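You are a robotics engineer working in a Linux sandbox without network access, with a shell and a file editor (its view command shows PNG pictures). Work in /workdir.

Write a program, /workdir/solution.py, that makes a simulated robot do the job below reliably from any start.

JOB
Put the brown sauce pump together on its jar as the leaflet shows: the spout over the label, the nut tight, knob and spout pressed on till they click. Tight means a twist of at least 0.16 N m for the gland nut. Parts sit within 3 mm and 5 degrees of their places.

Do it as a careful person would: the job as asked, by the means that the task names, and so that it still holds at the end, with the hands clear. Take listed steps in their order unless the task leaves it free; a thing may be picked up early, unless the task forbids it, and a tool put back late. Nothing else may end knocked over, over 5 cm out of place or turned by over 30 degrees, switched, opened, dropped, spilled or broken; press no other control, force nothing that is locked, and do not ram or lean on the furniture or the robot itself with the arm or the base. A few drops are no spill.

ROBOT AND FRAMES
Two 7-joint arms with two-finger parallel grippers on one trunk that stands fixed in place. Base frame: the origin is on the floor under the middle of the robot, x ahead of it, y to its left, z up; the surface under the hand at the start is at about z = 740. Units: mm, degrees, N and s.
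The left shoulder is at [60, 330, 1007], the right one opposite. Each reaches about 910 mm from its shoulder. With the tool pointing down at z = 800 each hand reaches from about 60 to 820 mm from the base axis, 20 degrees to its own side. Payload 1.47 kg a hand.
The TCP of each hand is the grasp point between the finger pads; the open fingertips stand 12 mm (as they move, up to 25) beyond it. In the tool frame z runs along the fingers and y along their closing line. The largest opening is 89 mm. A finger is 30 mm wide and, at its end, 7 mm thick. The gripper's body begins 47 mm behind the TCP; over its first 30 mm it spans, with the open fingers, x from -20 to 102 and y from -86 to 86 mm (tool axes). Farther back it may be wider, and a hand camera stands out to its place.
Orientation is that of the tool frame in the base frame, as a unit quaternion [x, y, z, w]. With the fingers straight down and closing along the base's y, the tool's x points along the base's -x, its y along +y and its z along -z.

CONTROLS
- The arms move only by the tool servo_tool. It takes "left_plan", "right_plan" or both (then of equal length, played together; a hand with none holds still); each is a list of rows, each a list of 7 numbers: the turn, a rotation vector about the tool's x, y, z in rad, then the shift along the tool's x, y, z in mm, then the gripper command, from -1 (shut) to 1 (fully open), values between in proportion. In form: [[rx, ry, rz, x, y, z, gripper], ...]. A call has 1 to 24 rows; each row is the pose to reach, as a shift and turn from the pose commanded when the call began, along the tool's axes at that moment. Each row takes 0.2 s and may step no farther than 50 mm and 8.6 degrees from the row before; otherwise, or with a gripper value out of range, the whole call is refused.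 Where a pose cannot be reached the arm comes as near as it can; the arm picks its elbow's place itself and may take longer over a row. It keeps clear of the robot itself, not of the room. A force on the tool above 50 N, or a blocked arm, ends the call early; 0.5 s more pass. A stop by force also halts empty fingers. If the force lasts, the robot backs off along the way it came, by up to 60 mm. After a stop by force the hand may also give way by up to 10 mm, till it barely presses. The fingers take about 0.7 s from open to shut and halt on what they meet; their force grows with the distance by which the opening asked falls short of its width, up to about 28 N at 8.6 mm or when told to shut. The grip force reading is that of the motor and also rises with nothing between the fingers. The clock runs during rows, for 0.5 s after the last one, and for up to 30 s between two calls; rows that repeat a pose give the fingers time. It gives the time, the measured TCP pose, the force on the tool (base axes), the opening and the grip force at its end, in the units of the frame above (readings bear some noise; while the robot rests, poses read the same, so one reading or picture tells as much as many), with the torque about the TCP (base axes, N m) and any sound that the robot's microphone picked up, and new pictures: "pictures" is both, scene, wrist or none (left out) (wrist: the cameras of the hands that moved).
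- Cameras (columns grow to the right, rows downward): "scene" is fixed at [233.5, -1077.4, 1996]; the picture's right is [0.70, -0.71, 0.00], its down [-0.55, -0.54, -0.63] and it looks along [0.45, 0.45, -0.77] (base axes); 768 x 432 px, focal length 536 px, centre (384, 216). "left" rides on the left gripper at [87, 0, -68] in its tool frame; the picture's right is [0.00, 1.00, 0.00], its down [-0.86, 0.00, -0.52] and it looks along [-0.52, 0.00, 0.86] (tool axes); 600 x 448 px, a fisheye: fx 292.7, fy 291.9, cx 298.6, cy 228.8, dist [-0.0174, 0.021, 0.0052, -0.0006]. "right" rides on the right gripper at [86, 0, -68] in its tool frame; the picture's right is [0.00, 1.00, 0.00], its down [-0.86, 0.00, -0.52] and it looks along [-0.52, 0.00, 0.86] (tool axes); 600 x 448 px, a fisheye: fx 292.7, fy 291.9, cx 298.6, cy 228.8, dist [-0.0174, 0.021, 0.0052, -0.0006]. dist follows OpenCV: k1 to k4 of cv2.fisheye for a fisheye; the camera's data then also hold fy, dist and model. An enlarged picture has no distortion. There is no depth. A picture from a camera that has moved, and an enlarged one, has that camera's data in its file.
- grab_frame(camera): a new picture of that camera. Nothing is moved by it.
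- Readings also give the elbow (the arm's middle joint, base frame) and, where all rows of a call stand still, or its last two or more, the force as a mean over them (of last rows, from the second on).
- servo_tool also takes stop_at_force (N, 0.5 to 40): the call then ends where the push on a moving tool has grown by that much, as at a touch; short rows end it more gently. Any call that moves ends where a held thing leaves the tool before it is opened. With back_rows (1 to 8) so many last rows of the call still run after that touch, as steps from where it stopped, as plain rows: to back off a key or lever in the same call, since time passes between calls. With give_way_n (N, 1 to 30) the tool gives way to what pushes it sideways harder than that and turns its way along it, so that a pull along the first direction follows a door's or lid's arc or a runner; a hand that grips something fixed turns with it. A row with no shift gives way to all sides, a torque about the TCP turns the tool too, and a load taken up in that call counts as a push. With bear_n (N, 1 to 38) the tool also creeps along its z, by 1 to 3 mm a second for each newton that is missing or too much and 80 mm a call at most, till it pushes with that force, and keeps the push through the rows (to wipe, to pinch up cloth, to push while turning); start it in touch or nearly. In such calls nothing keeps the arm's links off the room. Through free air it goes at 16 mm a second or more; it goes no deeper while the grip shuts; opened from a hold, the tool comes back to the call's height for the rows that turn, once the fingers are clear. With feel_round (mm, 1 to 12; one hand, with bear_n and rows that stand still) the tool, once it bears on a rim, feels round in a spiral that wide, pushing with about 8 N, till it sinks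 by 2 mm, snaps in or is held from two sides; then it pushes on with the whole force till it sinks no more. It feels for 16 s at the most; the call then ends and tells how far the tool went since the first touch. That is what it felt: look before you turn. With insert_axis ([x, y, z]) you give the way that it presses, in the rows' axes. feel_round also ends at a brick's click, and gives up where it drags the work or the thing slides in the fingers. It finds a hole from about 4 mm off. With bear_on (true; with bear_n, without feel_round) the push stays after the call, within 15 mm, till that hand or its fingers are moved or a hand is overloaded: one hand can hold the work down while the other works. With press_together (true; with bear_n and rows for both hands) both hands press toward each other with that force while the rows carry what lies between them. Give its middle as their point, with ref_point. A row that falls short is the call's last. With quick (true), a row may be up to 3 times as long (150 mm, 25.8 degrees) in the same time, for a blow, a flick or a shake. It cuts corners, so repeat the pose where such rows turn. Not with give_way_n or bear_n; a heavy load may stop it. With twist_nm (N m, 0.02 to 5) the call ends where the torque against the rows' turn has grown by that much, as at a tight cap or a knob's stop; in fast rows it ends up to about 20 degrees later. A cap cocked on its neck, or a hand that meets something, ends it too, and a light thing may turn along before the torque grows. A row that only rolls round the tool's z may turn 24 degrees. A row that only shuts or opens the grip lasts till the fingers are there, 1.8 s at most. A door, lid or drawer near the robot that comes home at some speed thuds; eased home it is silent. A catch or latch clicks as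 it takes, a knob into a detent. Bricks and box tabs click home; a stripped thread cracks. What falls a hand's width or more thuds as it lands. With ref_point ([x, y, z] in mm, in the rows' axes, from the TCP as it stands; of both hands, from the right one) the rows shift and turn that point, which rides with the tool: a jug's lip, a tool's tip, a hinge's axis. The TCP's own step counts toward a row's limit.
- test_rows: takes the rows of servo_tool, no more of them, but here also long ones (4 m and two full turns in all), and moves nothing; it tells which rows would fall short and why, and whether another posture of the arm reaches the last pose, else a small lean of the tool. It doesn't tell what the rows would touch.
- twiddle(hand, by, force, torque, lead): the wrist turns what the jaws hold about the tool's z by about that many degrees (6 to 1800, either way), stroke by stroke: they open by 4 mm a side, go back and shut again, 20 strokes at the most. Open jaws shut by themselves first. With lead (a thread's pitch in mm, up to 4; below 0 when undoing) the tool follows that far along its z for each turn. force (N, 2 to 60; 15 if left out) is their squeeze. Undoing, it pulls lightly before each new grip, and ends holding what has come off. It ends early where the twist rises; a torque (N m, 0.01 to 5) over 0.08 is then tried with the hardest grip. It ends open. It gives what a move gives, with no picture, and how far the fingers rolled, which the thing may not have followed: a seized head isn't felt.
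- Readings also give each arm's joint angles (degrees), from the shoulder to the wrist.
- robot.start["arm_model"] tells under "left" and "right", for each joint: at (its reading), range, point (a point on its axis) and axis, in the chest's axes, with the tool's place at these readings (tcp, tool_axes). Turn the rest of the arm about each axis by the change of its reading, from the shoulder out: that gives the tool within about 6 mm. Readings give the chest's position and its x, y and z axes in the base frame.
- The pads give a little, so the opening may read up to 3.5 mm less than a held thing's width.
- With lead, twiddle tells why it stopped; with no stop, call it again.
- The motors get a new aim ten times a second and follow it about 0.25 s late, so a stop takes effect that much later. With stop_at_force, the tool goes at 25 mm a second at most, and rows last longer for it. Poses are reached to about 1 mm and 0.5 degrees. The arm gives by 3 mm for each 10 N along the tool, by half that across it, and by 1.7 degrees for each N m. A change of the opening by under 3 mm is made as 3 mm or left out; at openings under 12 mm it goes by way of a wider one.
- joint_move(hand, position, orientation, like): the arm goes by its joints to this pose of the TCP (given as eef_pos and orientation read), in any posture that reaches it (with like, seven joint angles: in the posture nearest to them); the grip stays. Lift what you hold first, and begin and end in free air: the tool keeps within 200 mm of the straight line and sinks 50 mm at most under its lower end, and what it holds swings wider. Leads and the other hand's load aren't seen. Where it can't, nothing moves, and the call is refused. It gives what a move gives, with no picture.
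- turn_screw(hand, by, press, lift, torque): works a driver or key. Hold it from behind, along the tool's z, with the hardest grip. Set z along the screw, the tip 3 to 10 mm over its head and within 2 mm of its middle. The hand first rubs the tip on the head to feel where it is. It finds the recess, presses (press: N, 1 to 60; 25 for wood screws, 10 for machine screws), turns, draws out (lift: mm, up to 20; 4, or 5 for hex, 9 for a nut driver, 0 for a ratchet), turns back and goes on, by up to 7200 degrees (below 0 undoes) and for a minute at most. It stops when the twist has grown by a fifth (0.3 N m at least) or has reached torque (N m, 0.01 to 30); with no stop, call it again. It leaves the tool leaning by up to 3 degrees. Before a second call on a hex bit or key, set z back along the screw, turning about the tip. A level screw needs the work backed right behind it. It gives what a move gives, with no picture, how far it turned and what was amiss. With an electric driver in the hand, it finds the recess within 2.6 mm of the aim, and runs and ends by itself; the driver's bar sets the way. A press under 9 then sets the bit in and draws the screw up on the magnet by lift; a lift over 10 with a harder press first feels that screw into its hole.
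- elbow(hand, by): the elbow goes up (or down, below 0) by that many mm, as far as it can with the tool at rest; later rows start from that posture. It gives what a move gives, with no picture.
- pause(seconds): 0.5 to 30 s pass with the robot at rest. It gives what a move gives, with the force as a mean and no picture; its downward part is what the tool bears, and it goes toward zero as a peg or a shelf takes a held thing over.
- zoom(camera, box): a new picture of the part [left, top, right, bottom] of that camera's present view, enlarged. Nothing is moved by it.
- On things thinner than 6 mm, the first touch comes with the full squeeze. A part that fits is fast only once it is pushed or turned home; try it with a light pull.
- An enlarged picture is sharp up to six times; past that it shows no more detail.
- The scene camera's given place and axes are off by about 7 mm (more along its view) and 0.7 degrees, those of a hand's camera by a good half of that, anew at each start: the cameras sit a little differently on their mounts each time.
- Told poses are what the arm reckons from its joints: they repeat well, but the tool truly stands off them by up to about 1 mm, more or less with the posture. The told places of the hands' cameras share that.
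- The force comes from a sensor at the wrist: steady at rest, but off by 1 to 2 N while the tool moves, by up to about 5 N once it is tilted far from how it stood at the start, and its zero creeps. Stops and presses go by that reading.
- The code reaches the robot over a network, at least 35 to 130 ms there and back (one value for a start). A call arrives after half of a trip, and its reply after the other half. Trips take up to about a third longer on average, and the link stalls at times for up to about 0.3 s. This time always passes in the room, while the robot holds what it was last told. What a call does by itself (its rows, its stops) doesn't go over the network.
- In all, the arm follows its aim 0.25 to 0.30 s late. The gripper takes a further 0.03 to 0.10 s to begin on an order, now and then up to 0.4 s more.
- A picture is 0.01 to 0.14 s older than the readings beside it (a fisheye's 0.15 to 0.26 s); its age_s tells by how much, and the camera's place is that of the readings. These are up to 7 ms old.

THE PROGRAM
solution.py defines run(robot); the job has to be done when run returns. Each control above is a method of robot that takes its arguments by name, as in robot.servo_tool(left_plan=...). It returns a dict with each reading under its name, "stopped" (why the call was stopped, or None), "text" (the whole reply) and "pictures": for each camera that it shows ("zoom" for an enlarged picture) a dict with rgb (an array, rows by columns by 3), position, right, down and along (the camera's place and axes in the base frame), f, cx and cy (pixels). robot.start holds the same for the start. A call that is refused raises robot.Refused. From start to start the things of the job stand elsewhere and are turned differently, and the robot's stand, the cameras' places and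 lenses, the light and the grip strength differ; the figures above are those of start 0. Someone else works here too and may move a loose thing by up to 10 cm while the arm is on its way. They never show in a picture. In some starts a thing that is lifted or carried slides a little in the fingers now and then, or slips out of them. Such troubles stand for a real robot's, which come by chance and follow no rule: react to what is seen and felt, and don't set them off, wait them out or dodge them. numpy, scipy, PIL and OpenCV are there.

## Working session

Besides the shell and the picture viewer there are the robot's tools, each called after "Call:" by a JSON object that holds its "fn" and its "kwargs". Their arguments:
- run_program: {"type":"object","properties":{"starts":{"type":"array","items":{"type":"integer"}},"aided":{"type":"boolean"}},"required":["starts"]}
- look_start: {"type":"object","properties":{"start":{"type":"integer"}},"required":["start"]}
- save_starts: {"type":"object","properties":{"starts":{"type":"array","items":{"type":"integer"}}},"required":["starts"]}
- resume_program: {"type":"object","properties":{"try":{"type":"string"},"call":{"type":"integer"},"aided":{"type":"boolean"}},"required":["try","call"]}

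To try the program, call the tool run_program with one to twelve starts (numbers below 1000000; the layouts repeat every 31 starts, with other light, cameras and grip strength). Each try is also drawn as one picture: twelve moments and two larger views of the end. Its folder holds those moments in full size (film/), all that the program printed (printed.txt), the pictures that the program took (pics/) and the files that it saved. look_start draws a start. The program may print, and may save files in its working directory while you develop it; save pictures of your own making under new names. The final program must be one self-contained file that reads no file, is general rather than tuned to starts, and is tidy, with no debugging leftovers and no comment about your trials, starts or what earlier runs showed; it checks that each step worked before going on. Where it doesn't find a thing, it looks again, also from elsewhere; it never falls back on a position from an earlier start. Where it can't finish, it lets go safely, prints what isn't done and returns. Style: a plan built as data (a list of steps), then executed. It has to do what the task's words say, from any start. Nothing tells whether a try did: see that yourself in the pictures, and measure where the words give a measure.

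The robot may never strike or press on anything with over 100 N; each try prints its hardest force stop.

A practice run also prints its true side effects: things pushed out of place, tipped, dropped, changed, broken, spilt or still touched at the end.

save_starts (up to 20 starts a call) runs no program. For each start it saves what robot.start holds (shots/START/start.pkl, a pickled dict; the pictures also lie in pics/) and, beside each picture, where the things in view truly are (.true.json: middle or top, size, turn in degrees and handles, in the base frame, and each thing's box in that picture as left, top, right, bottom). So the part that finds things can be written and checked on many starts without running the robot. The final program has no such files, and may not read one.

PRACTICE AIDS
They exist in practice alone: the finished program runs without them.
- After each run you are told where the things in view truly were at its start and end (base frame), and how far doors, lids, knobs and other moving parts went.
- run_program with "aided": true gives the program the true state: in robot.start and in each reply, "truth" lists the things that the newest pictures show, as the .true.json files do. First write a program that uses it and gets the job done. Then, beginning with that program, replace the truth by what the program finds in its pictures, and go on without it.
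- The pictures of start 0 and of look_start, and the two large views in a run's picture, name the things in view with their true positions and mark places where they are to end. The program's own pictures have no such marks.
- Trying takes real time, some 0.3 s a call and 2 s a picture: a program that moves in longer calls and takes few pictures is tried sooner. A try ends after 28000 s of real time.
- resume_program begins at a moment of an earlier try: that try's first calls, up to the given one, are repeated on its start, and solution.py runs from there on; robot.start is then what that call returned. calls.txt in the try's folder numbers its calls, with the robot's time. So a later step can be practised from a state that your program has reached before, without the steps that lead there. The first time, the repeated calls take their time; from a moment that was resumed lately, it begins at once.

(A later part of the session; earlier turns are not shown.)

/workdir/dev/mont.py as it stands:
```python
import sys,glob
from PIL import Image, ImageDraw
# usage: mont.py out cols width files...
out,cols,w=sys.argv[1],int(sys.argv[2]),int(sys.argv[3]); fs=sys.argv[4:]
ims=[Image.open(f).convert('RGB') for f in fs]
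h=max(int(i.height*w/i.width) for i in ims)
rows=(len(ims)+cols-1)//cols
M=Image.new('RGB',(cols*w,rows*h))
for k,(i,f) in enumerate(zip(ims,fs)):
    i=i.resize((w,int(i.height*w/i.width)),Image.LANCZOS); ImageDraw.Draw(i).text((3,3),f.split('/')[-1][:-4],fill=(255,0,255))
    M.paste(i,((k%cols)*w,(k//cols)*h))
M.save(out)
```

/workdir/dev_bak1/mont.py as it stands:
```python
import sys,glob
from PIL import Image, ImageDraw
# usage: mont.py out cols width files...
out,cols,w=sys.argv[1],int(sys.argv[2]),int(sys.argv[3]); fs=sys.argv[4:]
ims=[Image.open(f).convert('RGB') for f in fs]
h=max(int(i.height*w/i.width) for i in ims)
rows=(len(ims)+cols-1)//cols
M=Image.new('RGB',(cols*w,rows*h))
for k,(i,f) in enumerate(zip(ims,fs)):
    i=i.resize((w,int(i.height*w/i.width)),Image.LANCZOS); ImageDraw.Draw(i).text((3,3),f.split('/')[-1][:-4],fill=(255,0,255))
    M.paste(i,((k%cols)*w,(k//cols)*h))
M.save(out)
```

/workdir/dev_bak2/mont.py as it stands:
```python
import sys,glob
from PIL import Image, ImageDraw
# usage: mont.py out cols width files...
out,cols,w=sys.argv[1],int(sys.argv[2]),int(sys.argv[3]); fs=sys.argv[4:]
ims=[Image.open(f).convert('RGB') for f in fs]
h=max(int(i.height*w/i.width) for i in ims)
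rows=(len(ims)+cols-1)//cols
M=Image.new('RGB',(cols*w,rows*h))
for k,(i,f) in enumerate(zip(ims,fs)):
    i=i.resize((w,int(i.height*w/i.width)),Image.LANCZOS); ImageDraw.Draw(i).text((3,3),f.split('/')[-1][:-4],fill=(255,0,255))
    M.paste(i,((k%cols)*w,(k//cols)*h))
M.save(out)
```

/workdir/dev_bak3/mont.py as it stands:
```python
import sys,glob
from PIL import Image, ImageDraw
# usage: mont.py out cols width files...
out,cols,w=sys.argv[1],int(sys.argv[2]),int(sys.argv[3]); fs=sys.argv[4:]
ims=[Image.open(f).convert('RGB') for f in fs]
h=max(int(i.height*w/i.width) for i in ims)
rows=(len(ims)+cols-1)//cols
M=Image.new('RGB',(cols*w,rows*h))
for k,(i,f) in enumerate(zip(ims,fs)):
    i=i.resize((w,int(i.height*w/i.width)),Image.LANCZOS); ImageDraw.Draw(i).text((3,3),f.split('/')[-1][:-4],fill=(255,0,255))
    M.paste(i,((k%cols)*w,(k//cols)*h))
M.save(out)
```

```bash
cd /workdir && grep -n "" runs/036_start15/log.txt | awk -F'#' '{split($2,a,"]"); if (a[1]>=560 && a[1]<=660) print}' | cut -c1-330 | head -70
```

```text
144:[635 #560]    v24 recognise seal sup 1.00 n 195 p [ 590.9 -148.1  760. ] yaw -91.2 d [ 0.6 -0.4  0. ] [0. 0. 0.] TRUE [591.0, -148.0] z[760.0, 771.0] yaw -91.0 tilt 0
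145:[635 #560]    v24 recognise seal sup 1.00 n 195 p [ 590.9 -148.1  760. ] yaw -91.2 d [-2.4  0.6  0. ] [0. 0. 0.] TRUE [591.0, -148.0] z[760.0, 771.0] yaw -91.0 tilt 0
146:[635 #560]    side_grip right yaw -241 hold [ 0.  0. 22.] lean 0 -> 75
147:[648 #565]    open_to 0 -> w 16.8 sq 28.0 p [ 591.  -148.3  787.3] F [-0.1 -0.2  0.8]
148:[648 #565]    close_on right seal w 16.8 yaw -241 lean 0 reach 159 err [ 0.1 -0.2  0.3] F [-0.1 -0.2  0.8] J [ 71.  56. -66. 102.  58.  63.  46.]
149:[671 #571]      . touch [370.5, -130.4, 771.4] F [-0.2, 0.0, 1.1] 
150:[671 #571]    let_go foot [ 370.5 -104.1  764. ] F [-0.2  0.   1.1]
151:[672 #572]    open_to 53 -> w 52.8 sq 0.0 p [ 370.6 -130.4  771.7] F [0.2 0.4 2. ]
152:[674 #573] !! FLIPPED seal
153:[682 #575]      . joint_move {'hand': 'right', 'position': [380.0, -400.0, 1050.0]} p [379.8, -400.1, 1050.4] F [0.1, 0.1, -0.3] Tz 0.02 w 52.8 |  []
154:[687 #578]    sweep drying board 120 0.5s [('0.65', [672.0, 323.0, 740.0], -75)] TRUE [672.0, 323.0] z[740.0, 768.0] yaw -75.0 tilt 0
155:[687 #578]    v25 see_board drying sup 1.00 n 324 p [672.2 323.  740. ] yaw -75.3 d [0.7 0.2 0. ] [ 0.  0. -0.] TRUE [672.0, 323.0] z[740.0, 768.0] yaw -75.0 tilt 0
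156:[695 #582]    sweep peg board 120 0.5s [('0.54', [690.0, -221.0, 740.0], -91)] TRUE [689.0, -220.0] z[740.0, 782.0] yaw -91.0 tilt 0
157:[695 #582]    v26 see_board peg sup 0.81 n 320 p [ 689.9 -220.5  740. ] yaw -91.3 d [0.1 0.3 0. ] [ 0.   0.  -0.1] TRUE [689.0, -220.0] z[740.0, 782.0] yaw -91.0 tilt 0
158:[699 #585]    v27 recognise lid sup 0.76 n 485 p [394.8  35.1 828.1] yaw -89.9 d [-0.2 -0.2  1.2] [0.  0.  1.1] TRUE [395.0, 35.0] z[827.0, 855.0] yaw -90.0 tilt 0
159:[699 #585]    v27 recognise lid sup 0.31 n 483 p [394.6  37.7 826.2] yaw -86.0 d [ 1.1 -2.1 -0.7] [ 0.  0. -3.] TRUE [395.0, 35.0] z[827.0, 855.0] yaw -90.0 tilt 0
160:[713 #597]    examine v28 seal at [ 371. -108.  765.] -> OK [371.  -99.7 745.2] tilt 0 sup 0.98 n 781 TRUE [371.0, -100.0, 745.0] tilt 0 4s
161:[727 #602]    open_to 0 -> w 17.2 sq 27.8 p [370.9 -99.4 771.9] F [-0.1 -1.   1.2]
162:[727 #602]    close_on right seal w 17.2 yaw -20 lean 0 reach 334 err [0.  0.3 0.4] F [-0.1 -1.   1.2] J [  41.    7.   -4.  146.    1.   26. -124.]
163:[737 #607]    v29 recognise lid sup 0.75 n 465 p [394.7  34.7 827.9] yaw -89.9 d [-0.  -0.4 -0.2] [ 0.  0. -0.] TRUE [395.0, 35.0] z[827.0, 855.0] yaw -90.0 tilt 0
164:[737 #607]    v29 recognise lid sup 0.30 n 469 p [394.5  37.4 827.2] yaw -86.1 d [ 1.2 -2.2 -0.9] [ 0.   0.  -2.2] TRUE [395.0, 35.0] z[827.0, 855.0] yaw -90.0 tilt 0
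165:[739 #609]    v30 see_host lid sup 0.82 n 224 p [394.6  34.8 827.9] yaw -89.9 d [-0.1  0.   0. ] [0. 0. 0.] TRUE [395.0, 35.0] z[827.0, 855.0] yaw -90.0 tilt 0
166:[744 #613]    enter probe [0. 0. 0.] mouth [416.6  34.8 855.9] foot [417.1  35.2 850.8] F [ 0.2  0.3 -0.2]
167:[745 #614]    let_go foot [416.   34.9 850.6] F [ 0.4  0.3 -0.2]
168:[746 #615]    open_to 53 -> w 53.2 sq 0.0 p [415.9  35.1 882.5] F [ 0.5 -0.1 -0.4]
169:[750 #619]    v31 confirm seal sup 1.00 n 193 p [416.1  34.8 848.1] yaw -89.9 d [-0.5  0.  -0.1] [0. 0. 0.] TRUE [417.0, 35.0] z[847.0, 858.0] yaw 30.0 tilt 0
170:[750 #620]   WORLD seal [591.0, -148.0] z[760.0, 771.0] yaw -91.0 tilt 0 -> [417.0, 35.0] z[847.0, 858.0] yaw 30.0 tilt 0
171:[750 #620] == hang the barrel in the seal
172:[757 #624]    v32 recognise barrel sup 0.80 n 335 p [539.9 416.3 740. ] yaw -0.0 d [-0.1  0.5  0. ] [0. 0. 0.] TRUE [540.0, 416.0] z[740.0, 855.0] yaw 77.0 tilt 0
173:[757 #624]    v32 recognise barrel sup 0.32 n 333 p [537.  414.9 740. ] yaw -0.0 d [-0.   0.1  0. ] [0. 0. 0.] TRUE [540.0, 416.0] z[740.0, 855.0] yaw 77.0 tilt 0
174:[768 #634]    open_to 0 -> w 25.2 sq 28.0 p [539.6 417.1 871. ] F [-0.2 -0.1  0. ]
175:[768 #634]    close_on left barrel w 25.2 yaw 35 lean 0 reach 224 err [-0.3  0.8  0.8] F [-0.2 -0.1  0. ] J [  13.   11.  -24.  121.    6.   49. -159.]
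176:[777 #637]      . servo_tool {} p [377.2, 309.7, 868.4] F [0.2, -0.3, -0.8] Tz 0.02 w 24.8 | stopped in row 7 (left hand): the force on the tool passed its limit at 66 N (the readings are from after the  ['stops so far: 1, the hardest at 66 N']
177:[777 #637] !! SETBACK the left arm was stopped: stopped in row 7 (left hand): the force on the tool passed its limit at 66 N (the readings are from after the stop); the commanded pose is now the measured one
178:[777 #638]   WORLD barrel [540.0, 416.0] z[740.0, 855.0] yaw 77.0 tilt 0 -> [376.0, 309.0] z[740.0, 855.0] yaw 135.0 tilt 0
179:[781 #640] == hang the barrel in the seal
180:[786 #641]      . servo_tool {} p [391.8, 204.7, 907.7] F [-0.3, 0.1, -1.3] Tz 0.0 w 24.8 |  ['stops so far: 1, the hardest at 66 N']
181:[792 #642]      . servo_tool {} p [404.4, 116.3, 987.1] F [-0.3, 0.0, -1.2] Tz 0.02 w 24.8 |  ['stops so far: 1, the hardest at 66 N']
182:[796 #643]      . servo_tool {} p [415.4, 35.6, 1034.1] F [0.0, 0.2, -1.2] Tz 0.0 w 24.8 |  ['stops so far: 1, the hardest at 66 N']
183:[797 #645]    v33 see_held barrel sup 0.71 n 296 p [ -0.5   0.3 131. ] yaw 35.6 d [-0.8  0.6 -0. ] [0.  0.5 0. ] TRUE [415.0, 35.0] z[906.0, 1021.0] yaw 65.0 tilt 0
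184:[797 #645]    v33 see_held barrel sup 0.89 n 297 p [  0.3   0.3 127.9] yaw 35.6 d [ 0.   0.6 -3.1] [ 0.  -0.1  0. ] TRUE [415.0, 35.0] z[906.0, 1021.0] yaw 65.0 tilt 0
185:[797 #645]    v33 see_held barrel sup 0.88 n 297 p [  0.3   0.3 127.9] yaw 35.6 d [10.1  0.6 -2.6] [ 0.   4.9 -0. ] TRUE [415.0, 35.0] z[906.0, 1021.0] yaw 65.0 tilt 0
186:[797 #645]    v33 see_held barrel sup 0.72 n 297 p [  2.7   0.4 130.3] yaw 35.6 d [-7.7  0.7 -0.3] [ 0.  -3.1  0. ] TRUE [415.0, 35.0] z[906.0, 1021.0] yaw 65.0 tilt 0
187:[797 #645]    v33 see_held barrel sup 0.89 n 297 p [  0.3   0.3 127.9] yaw 35.6 d [ 0.   0.5 -7.1] [ 0.  -0.1  0. ] TRUE [415.0, 35.0] z[906.0, 1021.0] yaw 65.0 tilt 0
188:[797 #645]    v33 see_held barrel sup 0.88 n 297 p [  0.3   0.3 127.9] yaw 35.6 d [10.1  0.5 -6.7] [0.  4.9 0. ] TRUE [415.0, 35.0] z[906.0, 1021.0] yaw 65.0 tilt 0
189:[797 #645]    v33 see_held barrel sup 0.42 n 297 p [ 13.1   0.4 136.3] yaw 35.3 d [2.7 0.6 1.8] [0.  4.8 0. ] TRUE [415.0, 35.0] z[906.0, 1021.0] yaw 65.0 tilt 0
190:[797 #645]    v33 see_held barrel sup 0.45 n 314 p [ -0.6   0.4 139.4] yaw 35.6 d [-0.9  0.5  0.4] [ 0.  -0.8 -0. ] TRUE [415.0, 35.0] z[906.0, 1021.0] yaw 65.0 tilt 0
191:[797 #645]    v33 see_held barrel sup 0.44 n 298 p [ -2.8   0.4 135.8] yaw 35.6 d [ 7.   0.5 -2.8] [0. 2. 0.] TRUE [415.0, 35.0] z[906.0, 1021.0] yaw 65.0 tilt 0
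192:[797 #645]    v33 see_held barrel sup 0.26 n 322 p [ 10.8   0.4 143.1] yaw 35.4 d [0.5 0.6 4.5] [-0.  3. -0.] TRUE [415.0, 35.0] z[906.0, 1021.0] yaw 65.0 tilt 0
193:[799 #647]    v34 recognise lid sup 0.81 n 352 p [395.2  35.3 826.7] yaw -90.7 d [ 0.6  0.5 -1.2] [ 0.   0.  -0.7] TRUE [395.0, 35.0] z[827.0, 855.0] yaw -90.0 tilt 0
194:[799 #647]    v34 recognise lid sup 0.33 n 360 p [395.   38.2 828.3] yaw -87.0 d [-1.1 -1.1  0.4] [ 0.   0.  -1.1] TRUE [395.0, 35.0] z[827.0, 855.0] yaw -90.0 tilt 0
195:[800 #649]    v35 see_host seal sup 0.98 n 149 p [417.   34.8 846.9] yaw -90.7 d [ 0.3 -0.3  0. ] [0. 0. 0.] TRUE [417.0, 35.0] z[847.0, 858.0] yaw 30.0 tilt 0
196:[801 #650]      . servo_tool {} p [417.1, 35.2, 1010.1] F [-0.1, 0.1, -1.2] Tz 0.01 w 24.8 |  ['stops so far: 1, the hardest at 66 N']
197:[803 #651]      . servo_tool {'stop_at_force': 4} p [417.2, 34.9, 992.4] F [-0.3, 0.0, -0.6] Tz 0.0 w 24.8 |  ['stops so far: 1, the hardest at 66 N']
198:[804 #652]      . servo_tool {} p [417.4, 34.6, 987.9] F [-0.1, 0.0, -0.9] Tz 0.0 w 24.8 |  ['stops so far: 1, the hardest at 66 N']
199:[804 #653]      . servo_tool {} p [416.6, 35.9, 987.6] F [-0.1, 0.1, -1.0] Tz 0.0 w 24.8 |  ['stops so far: 1, the hardest at 66 N']
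200:[805 #654]      . servo_tool {} p [417.1, 35.2, 987.8] F [-0.1, 0.0, -1.1] Tz 0.01 w 24.8 |  ['stops so far: 1, the hardest at 66 N']
201:[808 #655]      . servo_tool {'stop_at_force': 3} p [417.6, 34.8, 977.6] F [-0.2, 0.1, -1.1] Tz 0.01 w 24.8 |  ['stops so far: 1, the hardest at 66 N']
202:[808 #655]    enter probe [-0.1 -0.   0. ] mouth [417.   34.8 857.4] foot [417.4  34.  849.7] F [-0.2  0.1 -1.1]
203:[813 #656]      . servo_tool {'stop_at_force': 4} p [417.8, 35.4, 907.1] F [-0.2, 0.2, -1.2] Tz 0.01 w 24.8 |  ['stops so far: 1, the hardest at 66 N']
204:[815 #657]      . servo_tool {'stop_at_force': 4} p [417.5, 34.8, 888.7] F [-0.3, 0.0, 0.1] Tz 0.0 w 24.8 | stopped in row 8 (left hand): the force on the tool changed by as much as was asked; the commanded pose now li ['stops so far: 1, the hardest at 66 N']
205:[815 #657]    let_go foot [416.9  35.  760.8] F [-0.3  0.   0.1]
206:[816 #658]      . servo_tool {} p [417.5, 34.9, 888.7] F [-0.1, 0.2, 0.2] Tz 0.0 w 41.2 |  ['stops so far: 1, the hardest at 66 N']
207:[816 #658]    open_to 41 -> w 41.2 sq 0.1 p [417.5  34.9 888.7] F [-0.1  0.2  0.2]
208:[817 #659]      . servo_tool {} p [416.7, 35.5, 928.3] F [-0.3, -0.2, 0.0] Tz 0.01 w 41.2 |  ['stops so far: 1, the hardest at 66 N']
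209:[819 #660]      . servo_tool {} p [435.5, 42.4, 942.1] F [-0.6, 0.1, -0.2] Tz 0.0 w 41.2 |  ['stops so far: 1, the hardest at 66 N']
```

```bash
cd /workdir && sed -n 630,640p runs/036_start15/calls.txt | cut -c1-300; ls runs/036_start15 | head -30
```

```text
630 764.5 s servo_tool
631 765.3 s servo_tool
632 766.1 s servo_tool
633 766.9 s servo_tool
634 767.9 s servo_tool
635 769.3 s servo_tool
636 774.8 s servo_tool
637 776.8 s servo_tool
638 776.8 s grab_frame
639 778.9 s pause
640 781.0 s pause
calls.txt
film
film.png
log.txt
pics
printed.txt
solution.py
state00.pkl
state01.pkl
state02.pkl
state03.pkl
state04.pkl
state05.pkl
state06.pkl
state07.pkl
state08.pkl
state09.pkl
state10.pkl
state11.pkl
state12.pkl
state13.pkl
state14.pkl
state15.pkl
v001_barrel_recognise.jpg
v002_barrel_true_camera.jpg
v003_guide_recognise.jpg
v004_guide_true_camera.jpg
v005_jar_recognise.jpg
v006_jar_recognise.jpg
v007_jar_recognise.jpg
```

```bash
cd /workdir && show(){ awk -v a=$2 -v b=$3 -F'#' '/^\[/{split($2,q,"]"); on=(q[1]>=a && q[1]<=b)} on' runs/$1/log.txt | grep -v "^\[.*servo_tool {} .*|  \['stops so far[^']*'\]$" | cut -c1-${4:-260}; }; declare -f show > dev/show.sh; show 036_start15 775 830
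```

```text
[974 #778]    v51 confirm plunger sup 0.88 n 129 p [417.1  34.6 825.2] yaw -90.1 d [ 0.2 -0.2 -0. ] [-0.  -0.2  0. ] TRUE [418.0, 35.0] z[824.0, 923.0] yaw -91.0 tilt 0
[974 #779]   WORLD plunger [778.0, -277.0] z[746.0, 845.0] yaw -91.0 tilt 0 -> [418.0, 35.0] z[824.0, 923.0] yaw -91.0 tilt 0
[974 #779] == slide the guide down the rod
[978 #782]    v52 recognise guide sup 0.99 n 118 p [ 589.2 -218.2  760. ] yaw -1.3 d [-0.5 -0.2  0. ] [0. 0. 0.] TRUE [589.0, -218.0] z[760.0, 776.0] yaw -91.0 tilt 0
[978 #782]    v52 recognise guide sup 0.98 n 118 p [ 589.2 -218.2  760. ] yaw -1.3 d [2.4 0.8 0. ] [0. 0. 0.] TRUE [589.0, -218.0] z[760.0, 776.0] yaw -91.0 tilt 0
[978 #782]    side_grip right yaw -91 hold [ 6.   0.  19.4] lean -28 -> 75
[986 #784]      . servo_tool {'stop_at_force': 5} p [589.3, -215.0, 792.6] F [0.1, 0.1, -0.2] Tz 0.02 w 41.6 |  ['stops so far: 1, the hardest at 66 N']
[993 #792]    open_to 0 -> w 25.6 sq 28.1 p [ 589.5 -214.5  790.7] F [ 0.   0.3 -0.5]
[993 #792]    close_on right rod guide w 25.6 yaw -91 lean 28 reach 141 err [ 0.2 -0.1 -0.2] F [ 0.   0.3 -0.5] J [ 56.  43. -41. 100.   2.  56. -69.]
[1009 #796] Traceback (most recent call last):
  File "solution.py", line 1602, in wrapped
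    try: action(job,*a)
         ~~~~~~^^^^^^^^
  File "solution.py", line 1400, in fit
    hand = self.left if self.left.part else self.right if self.right.part else self.pick(fitting.part)
                                                                               ~~~~~~~~~^^^^^^^^^^^^^^
  File "solution.py", line 1679, in _pick
    try: s.set_down(hand)
         ~~~~~~~~~~^^^^^^
  File "solution.py", line 1264, in set_down
    self.travel(hand, tool.shifted(50 * UP))
    ~~~~~~~~~~~^^^^^^^^^^^^^^^^^^^^^^^^^^^^^
  File "solution.py", line 822, in travel
    hand.move(*self.low_route(hand, target), target)
    ~~~~~~~~~^^^^^^^^^^^^^^^^^^^^^^^^^^^^^^^^^^^^^^^
  File "solution.py", line 566, in move
    stopped = self.play(poses, **options)["stopped"]
              ~~~~~~~~~^^^^^^^^^^^^^^^^^^
  File "solution.py", line 544, in play
    reply = self.robot.servo_tool(**{self.name + "_plan": rows}, **options)
  File "solution.py", line 1546, in f
    rep=getattr(s.r,name)(**k); ST['calls']+=1; s.take(rep)
           ~~~~~~~~~~~~^^
Refused: row 1 steps farther than a row can; nothing moved

[1009 #797]   WORLD guide [589.0, -218.0] z[760.0, 776.0] yaw -91.0 tilt 0 -> [368.0, -105.0] z[857.0, 886.0] yaw -90.0 tilt 74
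[1013 #799] == slide the guide down the rod
[1024 #803]    v53 see_held guide sup 0.94 n 123 p [10.9 -0.1 28.8] yaw -90.5 d [-0.2  0.  -0. ] [-0. -0. -0.] TRUE [417.0, 35.0] z[969.0, 985.0] yaw -20.0 tilt 0
[1024 #803]    v53 see_held guide sup 0.95 n 124 p [11.5 -0.2 28.2] yaw -90.5 d [ 0.4 -0.  -0.6] [-0.   0.2  0. ] TRUE [417.0, 35.0] z[969.0, 985.0] yaw -20.0 tilt 0
[1024 #803]    v53 see_held guide sup 0.94 n 124 p [11.5 -0.2 28.3] yaw -90.5 d [ 1.6 -0.  -1.5] [-0.   5.2 -0. ] TRUE [417.0, 35.0] z[969.0, 985.0] yaw -20.0 tilt 0
[1024 #803]    v53 see_held guide sup 0.95 n 124 p [11.6 -0.2 28.2] yaw -90.5 d [-0.7 -0.   0.4] [-0.  -4.8 -0. ] TRUE [417.0, 35.0] z[969.0, 985.0] yaw -20.0 tilt 0
[1024 #803]    v53 see_held guide sup 0.31 n 126 p [13.3 -0.1 34.2] yaw -90.5 d [0.3 0.  1.8] [0.  0.3 0. ] TRUE [417.0, 35.0] z[969.0, 985.0] yaw -20.0 tilt 0
[1024 #803]    v53 see_held guide sup 0.32 n 124 p [10.7 -0.  33.3] yaw -90.5 d [-1.1  0.1  0. ] [ 0.  -5.1 -0. ] TRUE [417.0, 35.0] z[969.0, 985.0] yaw -20.0 tilt 0
[1024 #803]    v53 see_held guide sup 0.53 n 124 p [11.7 -0.  29.7] yaw -90.5 d [-2.5  0.1 -1.6] [ 0.  -0.3 -0. ] TRUE [417.0, 35.0] z[969.0, 985.0] yaw -20.0 tilt 0
[1024 #803]    v53 see_held guide sup 0.33 n 126 p [14.2 -0.1 37.2] yaw -90.5 d [-0.7  0.1  1.3] [-0.  -1.7 -0. ] TRUE [417.0, 35.0] z[969.0, 985.0] yaw -20.0 tilt 0
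[1024 #803]    v53 see_held guide sup 0.36 n 125 p [12.3 -0.1 36.3] yaw -90.5 d [-1.4  0.  -0.5] [ 0.  -3.4 -0. ] TRUE [417.0, 35.0] z[969.0, 985.0] yaw -20.0 tilt 0
[1024 #803]    v53 see_held guide sup 0.33 n 127 p [14.4 -0.  37. ] yaw -90.5 d [-1.7  0.1  2.1] [-0.  -6.6 -0. ] TRUE [417.0, 35.0] z[969.0, 985.0] yaw -20.0 tilt 0
[1026 #805]    v54 recognise lid sup 0.78 n 301 p [395.4  35.9 828. ] yaw -90.1 d [ 0.1 -0.3 -0.2] [0. 0. 0.] TRUE [396.0, 36.0] z[827.0, 855.0] yaw -90.0 tilt 0
[1026 #805]    v54 recognise lid sup 0.34 n 318 p [395.   31.8 828.5] yaw -96.0 d [-0.3  1.7  0.3] [0.  0.  2.2] TRUE [396.0, 36.0] z[827.0, 855.0] yaw -90.0 tilt 0
[1027 #807]    v55 see_host plunger sup 0.95 n 93 p [417.2  35.7 825. ] yaw -90.1 d [ 0.  -0.1  0. ] [-0.1 -0.1 -0. ] TRUE [418.0, 36.0] z[824.0, 923.0] yaw -91.0 tilt 0
[1029 #809]    v56 see_host barrel sup 0.93 n 209 p [416.8  36.  758.7] yaw -90.1 d [-0.2 -0.   0. ] [0. 0. 0.] TRUE [417.0, 36.0] z[758.0, 873.0] yaw 65.0 tilt 0
[1032 #811]      . servo_tool {'stop_at_force': 4} p [413.3, 37.0, 961.4] F [0.3, 0.2, -0.2] Tz -0.01 w 25.6 |  ['stops so far: 1, the hardest at 66 N']
[1039 #819]      . servo_tool {'stop_at_force': 3} p [413.4, 37.7, 954.0] F [0.1, 0.2, 0.1] Tz 0.01 w 25.6 | stopped in row 5 (right hand): the force on the tool changed by as much as was asked; the commanded pose now l ['stops so far: 1, the hardest at 66 N']
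[1047 #828]      . servo_tool {'stop_at_force': 3} p [413.1, 37.6, 953.7] F [0.4, 0.2, 0.4] Tz -0.01 w 25.6 | stopped in row 6 (right hand): the force on the tool changed by as much as was asked; the commanded pose now l ['stops so far: 1, the hardest at 66 N'
```

```bash
cd /workdir && . dev/show.sh 2>/dev/null; show(){ awk -v a=$2 -v b=$3 -F'#' '/^\[/{split($2,q,"]"); on=(q[1]>=a && q[1]<=b)} on' runs/$1/log.txt | grep -v "^\[.*servo_tool {} .*|  \['stops so far[^']*'\]$" | cut -c1-${4:-260}; }; show 036_start62 150 225; echo; show 036_start64 160 200
```

```text
[234 #159]    open_to 0 -> w 16.8 sq 27.4 p [467.6 -85.3 788.5] F [1.2 1.9 2.9]
[234 #159]    close_on right seal w 16.8 yaw -225 lean 0 reach 245 err [0.2 0.5 1.5] F [1.2 1.9 2.9] J [ 68.  22. -37. 127.  22.  37.  60.]
[255 #165]      . touch [339.9, -188.9, 770.8] F [-1.0, 2.3, 0.6] 
[255 #165]    let_go foot [ 340.4 -161.4  763.3] F [-1.   2.3  0.6]
[256 #166]    open_to 53 -> w 52.9 sq 0.2 p [ 340.2 -189.1  771.2] F [-1.   1.9  1.9]
[258 #167] !! FLIPPED seal
[265 #169]      . joint_move {'hand': 'right', 'position': [380.0, -400.0, 1050.0]} p [379.8, -400.1, 1049.8] F [-0.2, 0.3, 0.7] Tz 0.01 w 52.9 |  []
[269 #172]    sweep drying board 120 0.6s [('0.58', [601.0, 392.0, 740.0], -93)] TRUE [602.0, 393.0] z[740.0, 768.0] yaw -92.0 tilt 0
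[269 #172]    v17 see_board drying sup 1.00 n 316 p [602.1 392.  740. ] yaw -92.0 d [1.5 0.  0. ] [0. 0. 1.] TRUE [602.0, 393.0] z[740.0, 768.0] yaw -92.0 tilt 0
[276 #176]    sweep peg board 120 0.6s [('0.50', [580.0, -133.0, 740.0], -75)] TRUE [581.0, -130.0] z[740.0, 782.0] yaw -76.0 tilt 0
[276 #176]    v18 see_board peg sup 0.98 n 318 p [ 581.1 -130.1  740. ] yaw -76.2 d [1.4 2.5 0. ] [ 0.   0.  -1.2] TRUE [581.0, -130.0] z[740.0, 782.0] yaw -76.0 tilt 0
[280 #179]    v19 recognise lid sup 0.79 n 485 p [394.8  46.2 827.5] yaw -89.8 d [-0.4 -0.2  0.2] [0.  0.  0.4] TRUE [395.0, 46.0] z[827.0, 855.0] yaw -90.0 tilt 0
[280 #179]    v19 recognise lid sup 0.32 n 485 p [394.6  48.6 826.8] yaw -86.7 d [ 0.8 -2.3 -0.5] [ 0.   0.  -2.5] TRUE [395.0, 46.0] z[827.0, 855.0] yaw -90.0 tilt 0
[296 #191]    examine v20 seal at [ 336. -159.  765.] -> OK [ 341.6 -154.6  745.2] tilt 0 sup 0.99 n 782 TRUE [341.0, -155.0, 745.0] tilt 0 4s
[309 #196]      . servo_tool {} p [343.2, -156.4, 783.9] F [0.8, -2.1, 10.0] Tz 0.0 w 11.5 | stopped in row 1 (right hand): the force on the tool passed its limit at 50 N (the readings are from after the ['stops so far: 1, the hardest at 50 N']
[309 #196]    open_to 0 -> w 11.5 sq 27.7 p [ 343.2 -156.4  783.9] F [ 0.8 -2.1 10. ]
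[311 #197]    open_to 53 -> w 52.9 sq 0.1 p [ 343.5 -156.3  783.7] F [-0.2  0.5  0.6]
[311 #197] !! SETBACK the fingers missed the seal
[311 #198]   WORLD seal [467.0, -86.0] z[760.0, 771.0] yaw -76.0 tilt 0 -> [340.0, -162.0] z[740.0, 751.0] yaw 25.0 tilt 0
[315 #200] == put the seal in the neck
[321 #204]    sweep drying board 120 0.6s [('0.61', [602.0, 392.0, 740.0], -92)] TRUE [602.0, 393.0] z[740.0, 768.0] yaw -92.0 tilt 0
[321 #204]    v21 see_board drying sup 1.00 n 315 p [602.1 392.6 740. ] yaw -91.9 d [-0.1  0.5  0. ] [0.  0.  0.1] TRUE [602.0, 393.0] z[740.0, 768.0] yaw -92.0 tilt 0
[329 #208]    sweep peg board 120 0.6s [('0.58', [581.0, -130.0, 740.0], -76)] TRUE [581.0, -130.0] z[740.0, 782.0] yaw -76.0 tilt 0
[329 #208]    v22 see_board peg sup 0.99 n 324 p [ 580.9 -129.9  740. ] yaw -76.3 d [-0.1  0.3  0. ] [ 0.   0.  -0.1] TRUE [581.0, -130.0] z[740.0, 782.0] yaw -76.0 tilt 0
[333 #211]    v23 recognise lid sup 0.79 n 484 p [395.   46.4 827.5] yaw -89.8 d [ 0.2  0.2 -0. ] [0. 0. 0.] TRUE [395.0, 46.0] z[827.0, 855.0] yaw -90.0 tilt 0
[333 #211]    v23 recognise lid sup 0.32 n 484 p [394.6  49.2 827.2] yaw -86.2 d [ 1.3 -1.5 -0.4] [ 0.   0.  -2.4] TRUE [395.0, 46.0] z[827.0, 855.0] yaw -90.0 tilt 0
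[347 #223]    examine v24 seal at [ 341. -154.  745.] -> OK [ 340.3 -162.4  745.2] tilt 0 sup 0.98 n 804 TRUE [340.0, -162.0, 745.0] tilt 0 4s
[356 #225]      . servo_tool {'stop_at_force': 5} p [340.3, -161.9, 773.3] F [-0.1, 0.2, 0.7] Tz 0.02 w 52.9 |  ['stops so far: 1, the hardest at 50 N']

[266 #162]    sweep drying board 120 0.6s [('0.54', [631.0, 354.0, 740.0], -90)] TRUE [629.0, 354.0] z[740.0, 768.0] yaw -91.0 tilt 0
[266 #162]    v17 see_board drying sup 1.00 n 321 p [628.7 353.8 740. ] yaw -91.1 d [-2.  -0.6  0. ] [ 0.   0.  -1.1] TRUE [629.0, 354.0] z[740.0, 768.0] yaw -91.0 tilt 0
[273 #166]    sweep peg board 120 0.6s [('0.54', [627.0, -187.0, 740.0], -87)] TRUE [625.0, -186.0] z[740.0, 782.0] yaw -87.0 tilt 0
[273 #166]    v18 see_board peg sup 0.99 n 321 p [ 625.5 -185.6  740. ] yaw -87.0 d [-1.9  1.7  0. ] [ 0.  0. -0.] TRUE [625.0, -186.0] z[740.0, 782.0] yaw -87.0 tilt 0
[278 #169]    v19 recognise lid sup 0.76 n 484 p [395.9  36.2 827.6] yaw -89.7 d [-0.3  0.2  0.2] [ 0.  0. -0.] TRUE [396.0, 36.0] z[827.0, 855.0] yaw -90.0 tilt 0
[278 #169]    v19 recognise lid sup 0.31 n 485 p [395.6  39.  826.7] yaw -86.1 d [ 0.9 -1.5 -0.7] [ 0.   0.  -2.4] TRUE [396.0, 36.0] z[827.0, 855.0] yaw -90.0 tilt 0
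[292 #181]    examine v20 seal at [ 339. -106.  765.] -> OK [343.6 -94.  745.2] tilt 0 sup 0.98 n 779 TRUE [343.0, -94.0, 745.0] tilt 0 4s
[305 #185]    open_to 0 -> w 0.0 sq 22.3 p [344.3 -93.4 775.3] F [-1.5 -1.5 10.6]
[306 #186]    open_to 53 -> w 53.7 sq 0.0 p [344.2 -93.6 775.2] F [ 0.3  0.4 -0.2]
[306 #186] !! SETBACK the fingers missed the seal
[306 #187]   WORLD seal [521.0, -121.0] z[760.0, 771.0] yaw -87.0 tilt 0 -> [344.0, -93.0] z[740.0, 751.0] yaw 18.0 tilt 0
[311 #189] == put the seal in the neck
[318 #193]    sweep drying board 120 0.6s [('0.61', [629.0, 354.0, 740.0], -91)] TRUE [629.0, 354.0] z[740.0, 768.0] yaw -91.0 tilt 0
[318 #193]    v21 see_board drying sup 1.00 n 322 p [628.5 353.7 740. ] yaw -91.2 d [-0.2 -0.   0. ] [ 0.  0. -0.] TRUE [629.0, 354.0] z[740.0, 768.0] yaw -91.0 tilt 0
[327 #197]    sweep peg board 120 0.6s [('0.60', [625.0, -186.0, 740.0], -87)] TRUE [625.0, -186.0] z[740.0, 782.0] yaw -87.0 tilt 0
[327 #197]    v22 see_board peg sup 0.98 n 322 p [ 625.9 -185.4  740. ] yaw -87.0 d [0.5 0.2 0. ] [ 0.  0. -0.] TRUE [625.0, -186.0] z[740.0, 782.0] yaw -87.0 tilt 0
```

```bash
cd /workdir && . dev/show.sh; show 036_start64 200 222 | cut -c1-220 | tail -8; show 036_start62 224 232 | cut -c1-220; cp solution.py /tmp/solution_036.py; cat > solution.py <<'E'
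import numpy as np
def run(robot):
    s=robot.start
    print({k:s[k] for k in s if k.startswith('right')})
    robot.grab_frame(camera='right')
    for w in (40,34,28,22,16,0):
        r=robot.servo_tool(right_plan=[[0,0,0,0,0,0,2*w/89-1]],pictures='wrist')
        print(w,r['right_eef_pos'],r['right_force'],r['right_grip_width'],r['right_grip_force'],[ (t['centre'],t['tilt']) for t in r.get('truth',[]) if 'seal' in t['name']])
E
```

```text
[336 #201]    v23 recognise lid sup 0.76 n 484 p [395.8  36.1 827.5] yaw -89.7 d [-0.1 -0.1 -0.1] [0. 0. 0.] TRUE [396.0, 36.0] z[827.0, 855.0] yaw -90.0 tilt 0
[336 #201]    v23 recognise lid sup 0.32 n 485 p [395.6  38.8 825.8] yaw -86.2 d [ 1.2 -1.9 -1.8] [ 0.   0.  -2.4] TRUE [396.0, 36.0] z[827.0, 855.0] yaw -90.0 tilt 0
[351 #213]    examine v24 seal at [344. -94. 745.] -> OK [344.5 -92.8 745.2] tilt 0 sup 0.99 n 778 TRUE [344.0, -93.0, 745.0] tilt 0 4s
[367 #220]    open_to 0 -> w 16.7 sq 25.7 p [344.7 -92.8 771.4] F [ 0.2  0.1 -0.3]
[367 #220]    close_on right seal w 16.7 yaw -40 lean 0 reach 351 err [ 0.3  0.  -0.1] F [ 0.2  0.1 -0.3] J [  78.    6.  -37.  150.    9.   26. -106.]
[356 #225]      . servo_tool {'stop_at_force': 5} p [340.3, -161.9, 773.3] F [-0.1, 0.2, 0.7] Tz 0.02 w 52.9 |  ['stops so far: 1, the hardest at 50 N']
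[361 #230]    open_to 0 -> w 17.1 sq 28.2 p [ 340.2 -162.   772. ] F [-0.5  0.   2.2]
[361 #230]    close_on right seal w 17.1 yaw -60 lean 0 reach 394 err [0.  0.4 0.5] F [-0.5  0.   2.2] J [ 36.  -2.  -5. 158.  -2.  24. -88.]
```

Call:
{"fn": "resume_program", "kwargs": {"try": "036_start64", "call": 184, "aided": true}}

```text
start 64: the program ran to its end; ended at 310 s after 7 calls; force stops 0; side effects: pump seal is still touched; picture: runs/037_start64/film.png
truly, at the start (base frame, mm): brown sauce jar middle [648.0, 131.0, 787.0], turned 171.0 degrees; sauce pump lid middle [674.0, 333.0, 774.0], turned -91.0 degrees; barrel seal middle [521.0, -121.0, 765.0], turned -87.0 degrees; pump barrel middle [502.0, 480.0, 797.0], turned 62.0 degrees; valve ball middle [538.0, 306.0, 774.0], turned -91.0 degrees; pump spring middle [628.0, -241.0, 790.0], turned -87.0 degrees; pump plunger middle [718.0, -236.0, 795.0], turned -87.0 degrees; rod guide middle [525.0, -191.0, 768.0], turned -87.0 degrees; gland nut middle [597.0, -137.0, 780.0], turned -87.0 degrees; plunger knob middle [534.0, -259.0, 774.0], turned -87.0 degrees; pump spout middle [685.0, -127.0, 784.0], turned -87.0 degrees; blue peg board middle [625.0, -186.0, 761.0], turned -87.0 degrees; blue drying board middle [629.0, 354.0, 754.0], turned -91.0 degrees
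truly, at the end (base frame, mm): brown sauce jar middle [395.0, 35.0, 787.0], turned -90.0 degrees; sauce pump lid middle [396.0, 36.0, 841.0], turned -90.0 degrees; barrel seal middle [344.0, -94.0, 745.0], turned 15.0 degrees; pump barrel middle [502.0, 480.0, 797.0], turned 62.0 degrees; valve ball middle [538.0, 306.0, 774.0], turned -91.0 degrees; pump spring middle [628.0, -241.0, 790.0], turned -87.0 degrees; pump plunger middle [718.0, -236.0, 795.0], turned -87.0 degrees; rod guide middle [525.0, -191.0, 768.0], turned -87.0 degrees; gland nut middle [597.0, -137.0, 780.0], turned -87.0 degrees; plunger knob middle [534.0, -259.0, 774.0], turned -87.0 degrees; pump spout middle [685.0, -127.0, 784.0], turned -87.0 degrees; blue peg board middle [625.0, -186.0, 761.0], turned -87.0 degrees; blue drying board middle [629.0, 354.0, 754.0], turned -91.0 degrees
{'right_eef_pos': [343.4, -93.8, 771.6], 'right_orientation': [0.343, 0.939, -0.001, 0.0], 'right_force': [0.2, 0.5, -0.1], 'right_wrist_torque': [-0.07, 0.02, 0.0], 'right_grip_width': 53.7, 'right_grip_force': 0.0, 'right_joint angles': [71.1, 5.5, -30.3, 149.8, 6.4, 25.6, -104.7], 'right_elbow': [109.0, -269.1, 1294.0], "right joints allow a turn about the tool's z of": [320.0, -70.0]}
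40 [343.4, -93.7, 771.6] [0.2, 0.2, -0.2] 39.7 0.1 [([343.0, -94.0, 745.0], 0)]
34 [343.4, -93.8, 771.6] [0.0, 0.2, -0.2] 34.0 0.9 [([344.0, -94.0, 746.0], 0)]
28 [343.4, -93.7, 771.9] [0.1, 0.4, 1.2] 27.3 1.2 [([344.0, -94.0, 745.0], 0)]
22 [343.4, -93.8, 771.8] [0.1, 0.5, -0.3] 21.9 1.2 [([343.0, -94.0, 746.0], 0)]
16 [343.9, -93.8, 772.4] [0.0, 0.2, 1.0] 18.1 6.5 [([343.0, -94.0, 746.0], 0)]
0 [343.9, -93.8, 772.2] [-0.6, -0.4, 3.4] 16.7 27.7 [([344.0, -94.0, 745.0], 0)]
```

```bash
cd /workdir && ls runs/037_start64/pics && python3 dev/mont.py /tmp/m.png 4 450 $(ls runs/037_start64/pics/*right.png | tail -7)
```

```text
219_right.json
219_right.png
220_right.json
220_right.png
221_right.json
221_right.png
222_right.json
222_right.png
223_right.json
223_right.png
224_right.json
224_right.png
225_right.json
225_right.png
```

View /tmp/m.png

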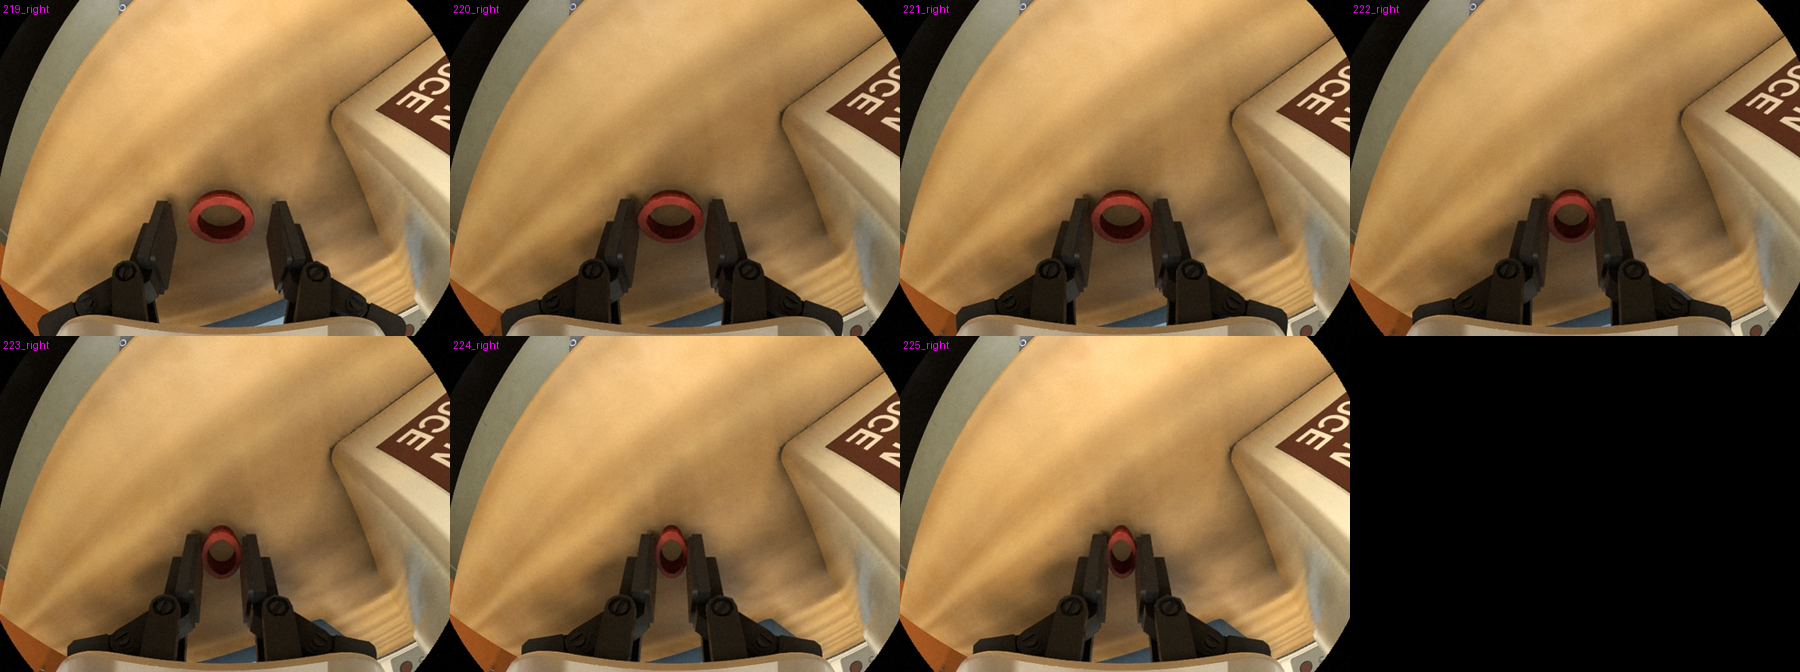

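```bash
cd /workdir && cat > solution.py <<'E'
import numpy as np
def run(robot):
    for ws in ((21.5,0),(53,),(21.5,0),(53,),(21.5,0),(53,),(0,),(53,),(0,)):
      for w in ws:
        r=robot.servo_tool(right_plan=[[0,0,0,0,0,0,2*w/89-1]])
        print(w,r['right_eef_pos'],r['right_force'],r['right_grip_width'],r['right_grip_force'],r['stopped'])
E
```

```text
(no output)
```

Call:
{"fn": "resume_program", "kwargs": {"try": "036_start64", "call": 184, "aided": true}}

```text
start 64: the program ran to its end; ended at 320 s after 12 calls; force stops 0; side effects: pump seal is still touched; picture: runs/038_start64/film.png
truly, at the start (base frame, mm): brown sauce jar middle [648.0, 131.0, 787.0], turned 171.0 degrees; sauce pump lid middle [674.0, 333.0, 774.0], turned -91.0 degrees; barrel seal middle [521.0, -121.0, 765.0], turned -87.0 degrees; pump barrel middle [502.0, 480.0, 797.0], turned 62.0 degrees; valve ball middle [538.0, 306.0, 774.0], turned -91.0 degrees; pump spring middle [628.0, -241.0, 790.0], turned -87.0 degrees; pump plunger middle [718.0, -236.0, 795.0], turned -87.0 degrees; rod guide middle [525.0, -191.0, 768.0], turned -87.0 degrees; gland nut middle [597.0, -137.0, 780.0], turned -87.0 degrees; plunger knob middle [534.0, -259.0, 774.0], turned -87.0 degrees; pump spout middle [685.0, -127.0, 784.0], turned -87.0 degrees; blue peg board middle [625.0, -186.0, 761.0], turned -87.0 degrees; blue drying board middle [629.0, 354.0, 754.0], turned -91.0 degrees
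truly, at the end (base frame, mm): brown sauce jar middle [395.0, 35.0, 787.0], turned -90.0 degrees; sauce pump lid middle [396.0, 36.0, 841.0], turned -90.0 degrees; barrel seal middle [345.0, -94.0, 745.0], turned 17.0 degrees; pump barrel middle [502.0, 480.0, 797.0], turned 62.0 degrees; valve ball middle [538.0, 306.0, 774.0], turned -91.0 degrees; pump spring middle [628.0, -241.0, 790.0], turned -87.0 degrees; pump plunger middle [718.0, -236.0, 795.0], turned -87.0 degrees; rod guide middle [525.0, -191.0, 768.0], turned -87.0 degrees; gland nut middle [597.0, -137.0, 780.0], turned -87.0 degrees; plunger knob middle [534.0, -259.0, 774.0], turned -87.0 degrees; pump spout middle [685.0, -127.0, 784.0], turned -87.0 degrees; blue peg board middle [625.0, -186.0, 761.0], turned -87.0 degrees; blue drying board middle [629.0, 354.0, 754.0], turned -91.0 degrees
21.5 [345.4, -92.3, 776.2] [-0.7, -0.4, 10.0] 21.9 0.6 None
0 [344.2, -94.0, 775.4] [-0.8, -2.6, 10.1] 0.0 22.1 None
53 [344.1, -93.9, 775.0] [-0.1, 0.4, -0.2] 52.9 0.0 None
21.5 [344.3, -94.1, 776.2] [-0.8, -1.0, 3.3] 21.9 0.3 None
0 [344.3, -94.3, 775.5] [0.4, -0.1, 0.0] 0.0 22.2 None
53 [344.0, -94.8, 775.4] [0.0, -0.2, -0.2] 53.7 0.0 None
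21.5 [344.4, -94.5, 776.2] [-0.9, -0.9, 2.8] 21.6 0.8 None
0 [344.5, -94.5, 775.5] [0.3, 0.3, 0.7] 0.0 21.8 None
53 [344.0, -94.1, 775.5] [0.1, 0.2, -0.1] 53.7 0.1 None
0 [344.0, -94.0, 775.5] [0.0, 0.2, -0.2] 0.0 20.9 None
53 [343.5, -94.5, 775.5] [0.3, 0.2, -0.2] 52.9 0.1 None
0 [343.6, -94.4, 775.7] [0.3, 0.1, 0.2] 0.0 20.1 None
```

Call:
{"fn": "resume_program", "kwargs": {"try": "036_start62", "call": 195, "aided": true}}

```text
start 62: the program ran to its end; ended at 323 s after 12 calls; force stops 1, the hardest at 50 N; side effects: pump seal is still touched; picture: runs/039_start62/film.png
truly, at the start (base frame, mm): brown sauce jar middle [571.0, 136.0, 787.0], turned 135.0 degrees; sauce pump lid middle [646.0, 371.0, 774.0], turned -92.0 degrees; barrel seal middle [467.0, -86.0, 765.0], turned -76.0 degrees; pump barrel middle [447.0, 404.0, 797.0], turned 165.0 degrees; valve ball middle [511.0, 345.0, 774.0], turned -92.0 degrees; pump spring middle [594.0, -183.0, 790.0], turned -76.0 degrees; pump plunger middle [682.0, -161.0, 795.0], turned -76.0 degrees; rod guide middle [484.0, -154.0, 768.0], turned -76.0 degrees; gland nut middle [545.0, -87.0, 780.0], turned -76.0 degrees; plunger knob middle [505.0, -219.0, 774.0], turned -76.0 degrees; pump spout middle [630.0, -61.0, 784.0], turned -76.0 degrees; blue drying board middle [602.0, 393.0, 754.0], turned -92.0 degrees
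truly, at the end (base frame, mm): brown sauce jar middle [395.0, 46.0, 787.0], turned -90.0 degrees; sauce pump lid middle [395.0, 46.0, 841.0], turned -90.0 degrees; barrel seal middle [342.0, -154.0, 746.0], turned 24.0 degrees; pump barrel middle [447.0, 404.0, 797.0], turned 165.0 degrees; valve ball middle [511.0, 345.0, 774.0], turned -92.0 degrees; pump spring middle [594.0, -183.0, 790.0], turned -76.0 degrees; pump plunger middle [682.0, -161.0, 795.0], turned -76.0 degrees; rod guide middle [484.0, -154.0, 768.0], turned -76.0 degrees; gland nut middle [545.0, -87.0, 780.0], turned -76.0 degrees; plunger knob middle [505.0, -219.0, 774.0], turned -76.0 degrees; pump spout middle [630.0, -61.0, 784.0], turned -76.0 degrees; blue peg board middle [581.0, -130.0, 761.0], turned -76.0 degrees; blue drying board middle [602.0, 393.0, 754.0], turned -92.0 degrees
21.5 [341.9, -155.0, 772.6] [-0.2, 0.8, 1.1] 20.4 2.2 stopped in row 1 (right hand): the force on the tool passed its limit at 50 N (the readings are from after the stop); the commanded pose is now the measured one
0 [342.2, -155.0, 772.9] [-1.2, -1.4, 4.0] 16.8 24.3 None
53 [342.1, -155.0, 772.9] [-0.2, 0.2, 0.5] 52.9 0.1 None
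21.5 [342.1, -155.0, 773.1] [-0.2, 0.3, 1.0] 22.4 1.2 None
0 [342.0, -155.1, 773.0] [-0.1, 0.3, 0.4] 16.5 26.6 None
53 [342.0, -155.1, 773.0] [-0.2, 0.2, 0.3] 52.9 0.1 None
21.5 [341.9, -155.1, 773.5] [-0.3, 0.2, 0.4] 20.7 2.1 None
0 [342.0, -155.0, 773.4] [-0.3, 0.2, 0.3] 16.5 26.2 None
53 [342.0, -155.0, 773.4] [0.2, 0.1, 0.3] 52.9 0.2 None
0 [342.6, -154.9, 775.1] [-1.1, -0.8, 7.0] 0.0 21.7 None
53 [342.2, -155.3, 775.1] [-0.1, 0.3, 0.5] 52.9 0.0 None
0 [342.6, -154.9, 775.3] [0.0, 0.3, 0.9] 0.0 22.3 None
```

```bash
cd /workdir && cat > solution.py <<'E'
import numpy as np
def run(robot):
    for ws in ((40,34,28,22,0),(53,))*5:
      o=[]
      for w in ws:
        r=robot.servo_tool(right_plan=[[0,0,0,0,0,0,2*w/89-1]])
        o.append((r['right_eef_pos'][2],r['right_force'][2],r['right_grip_width'],r['stopped']))
      print(o)
E
```

```text
(no output)
```

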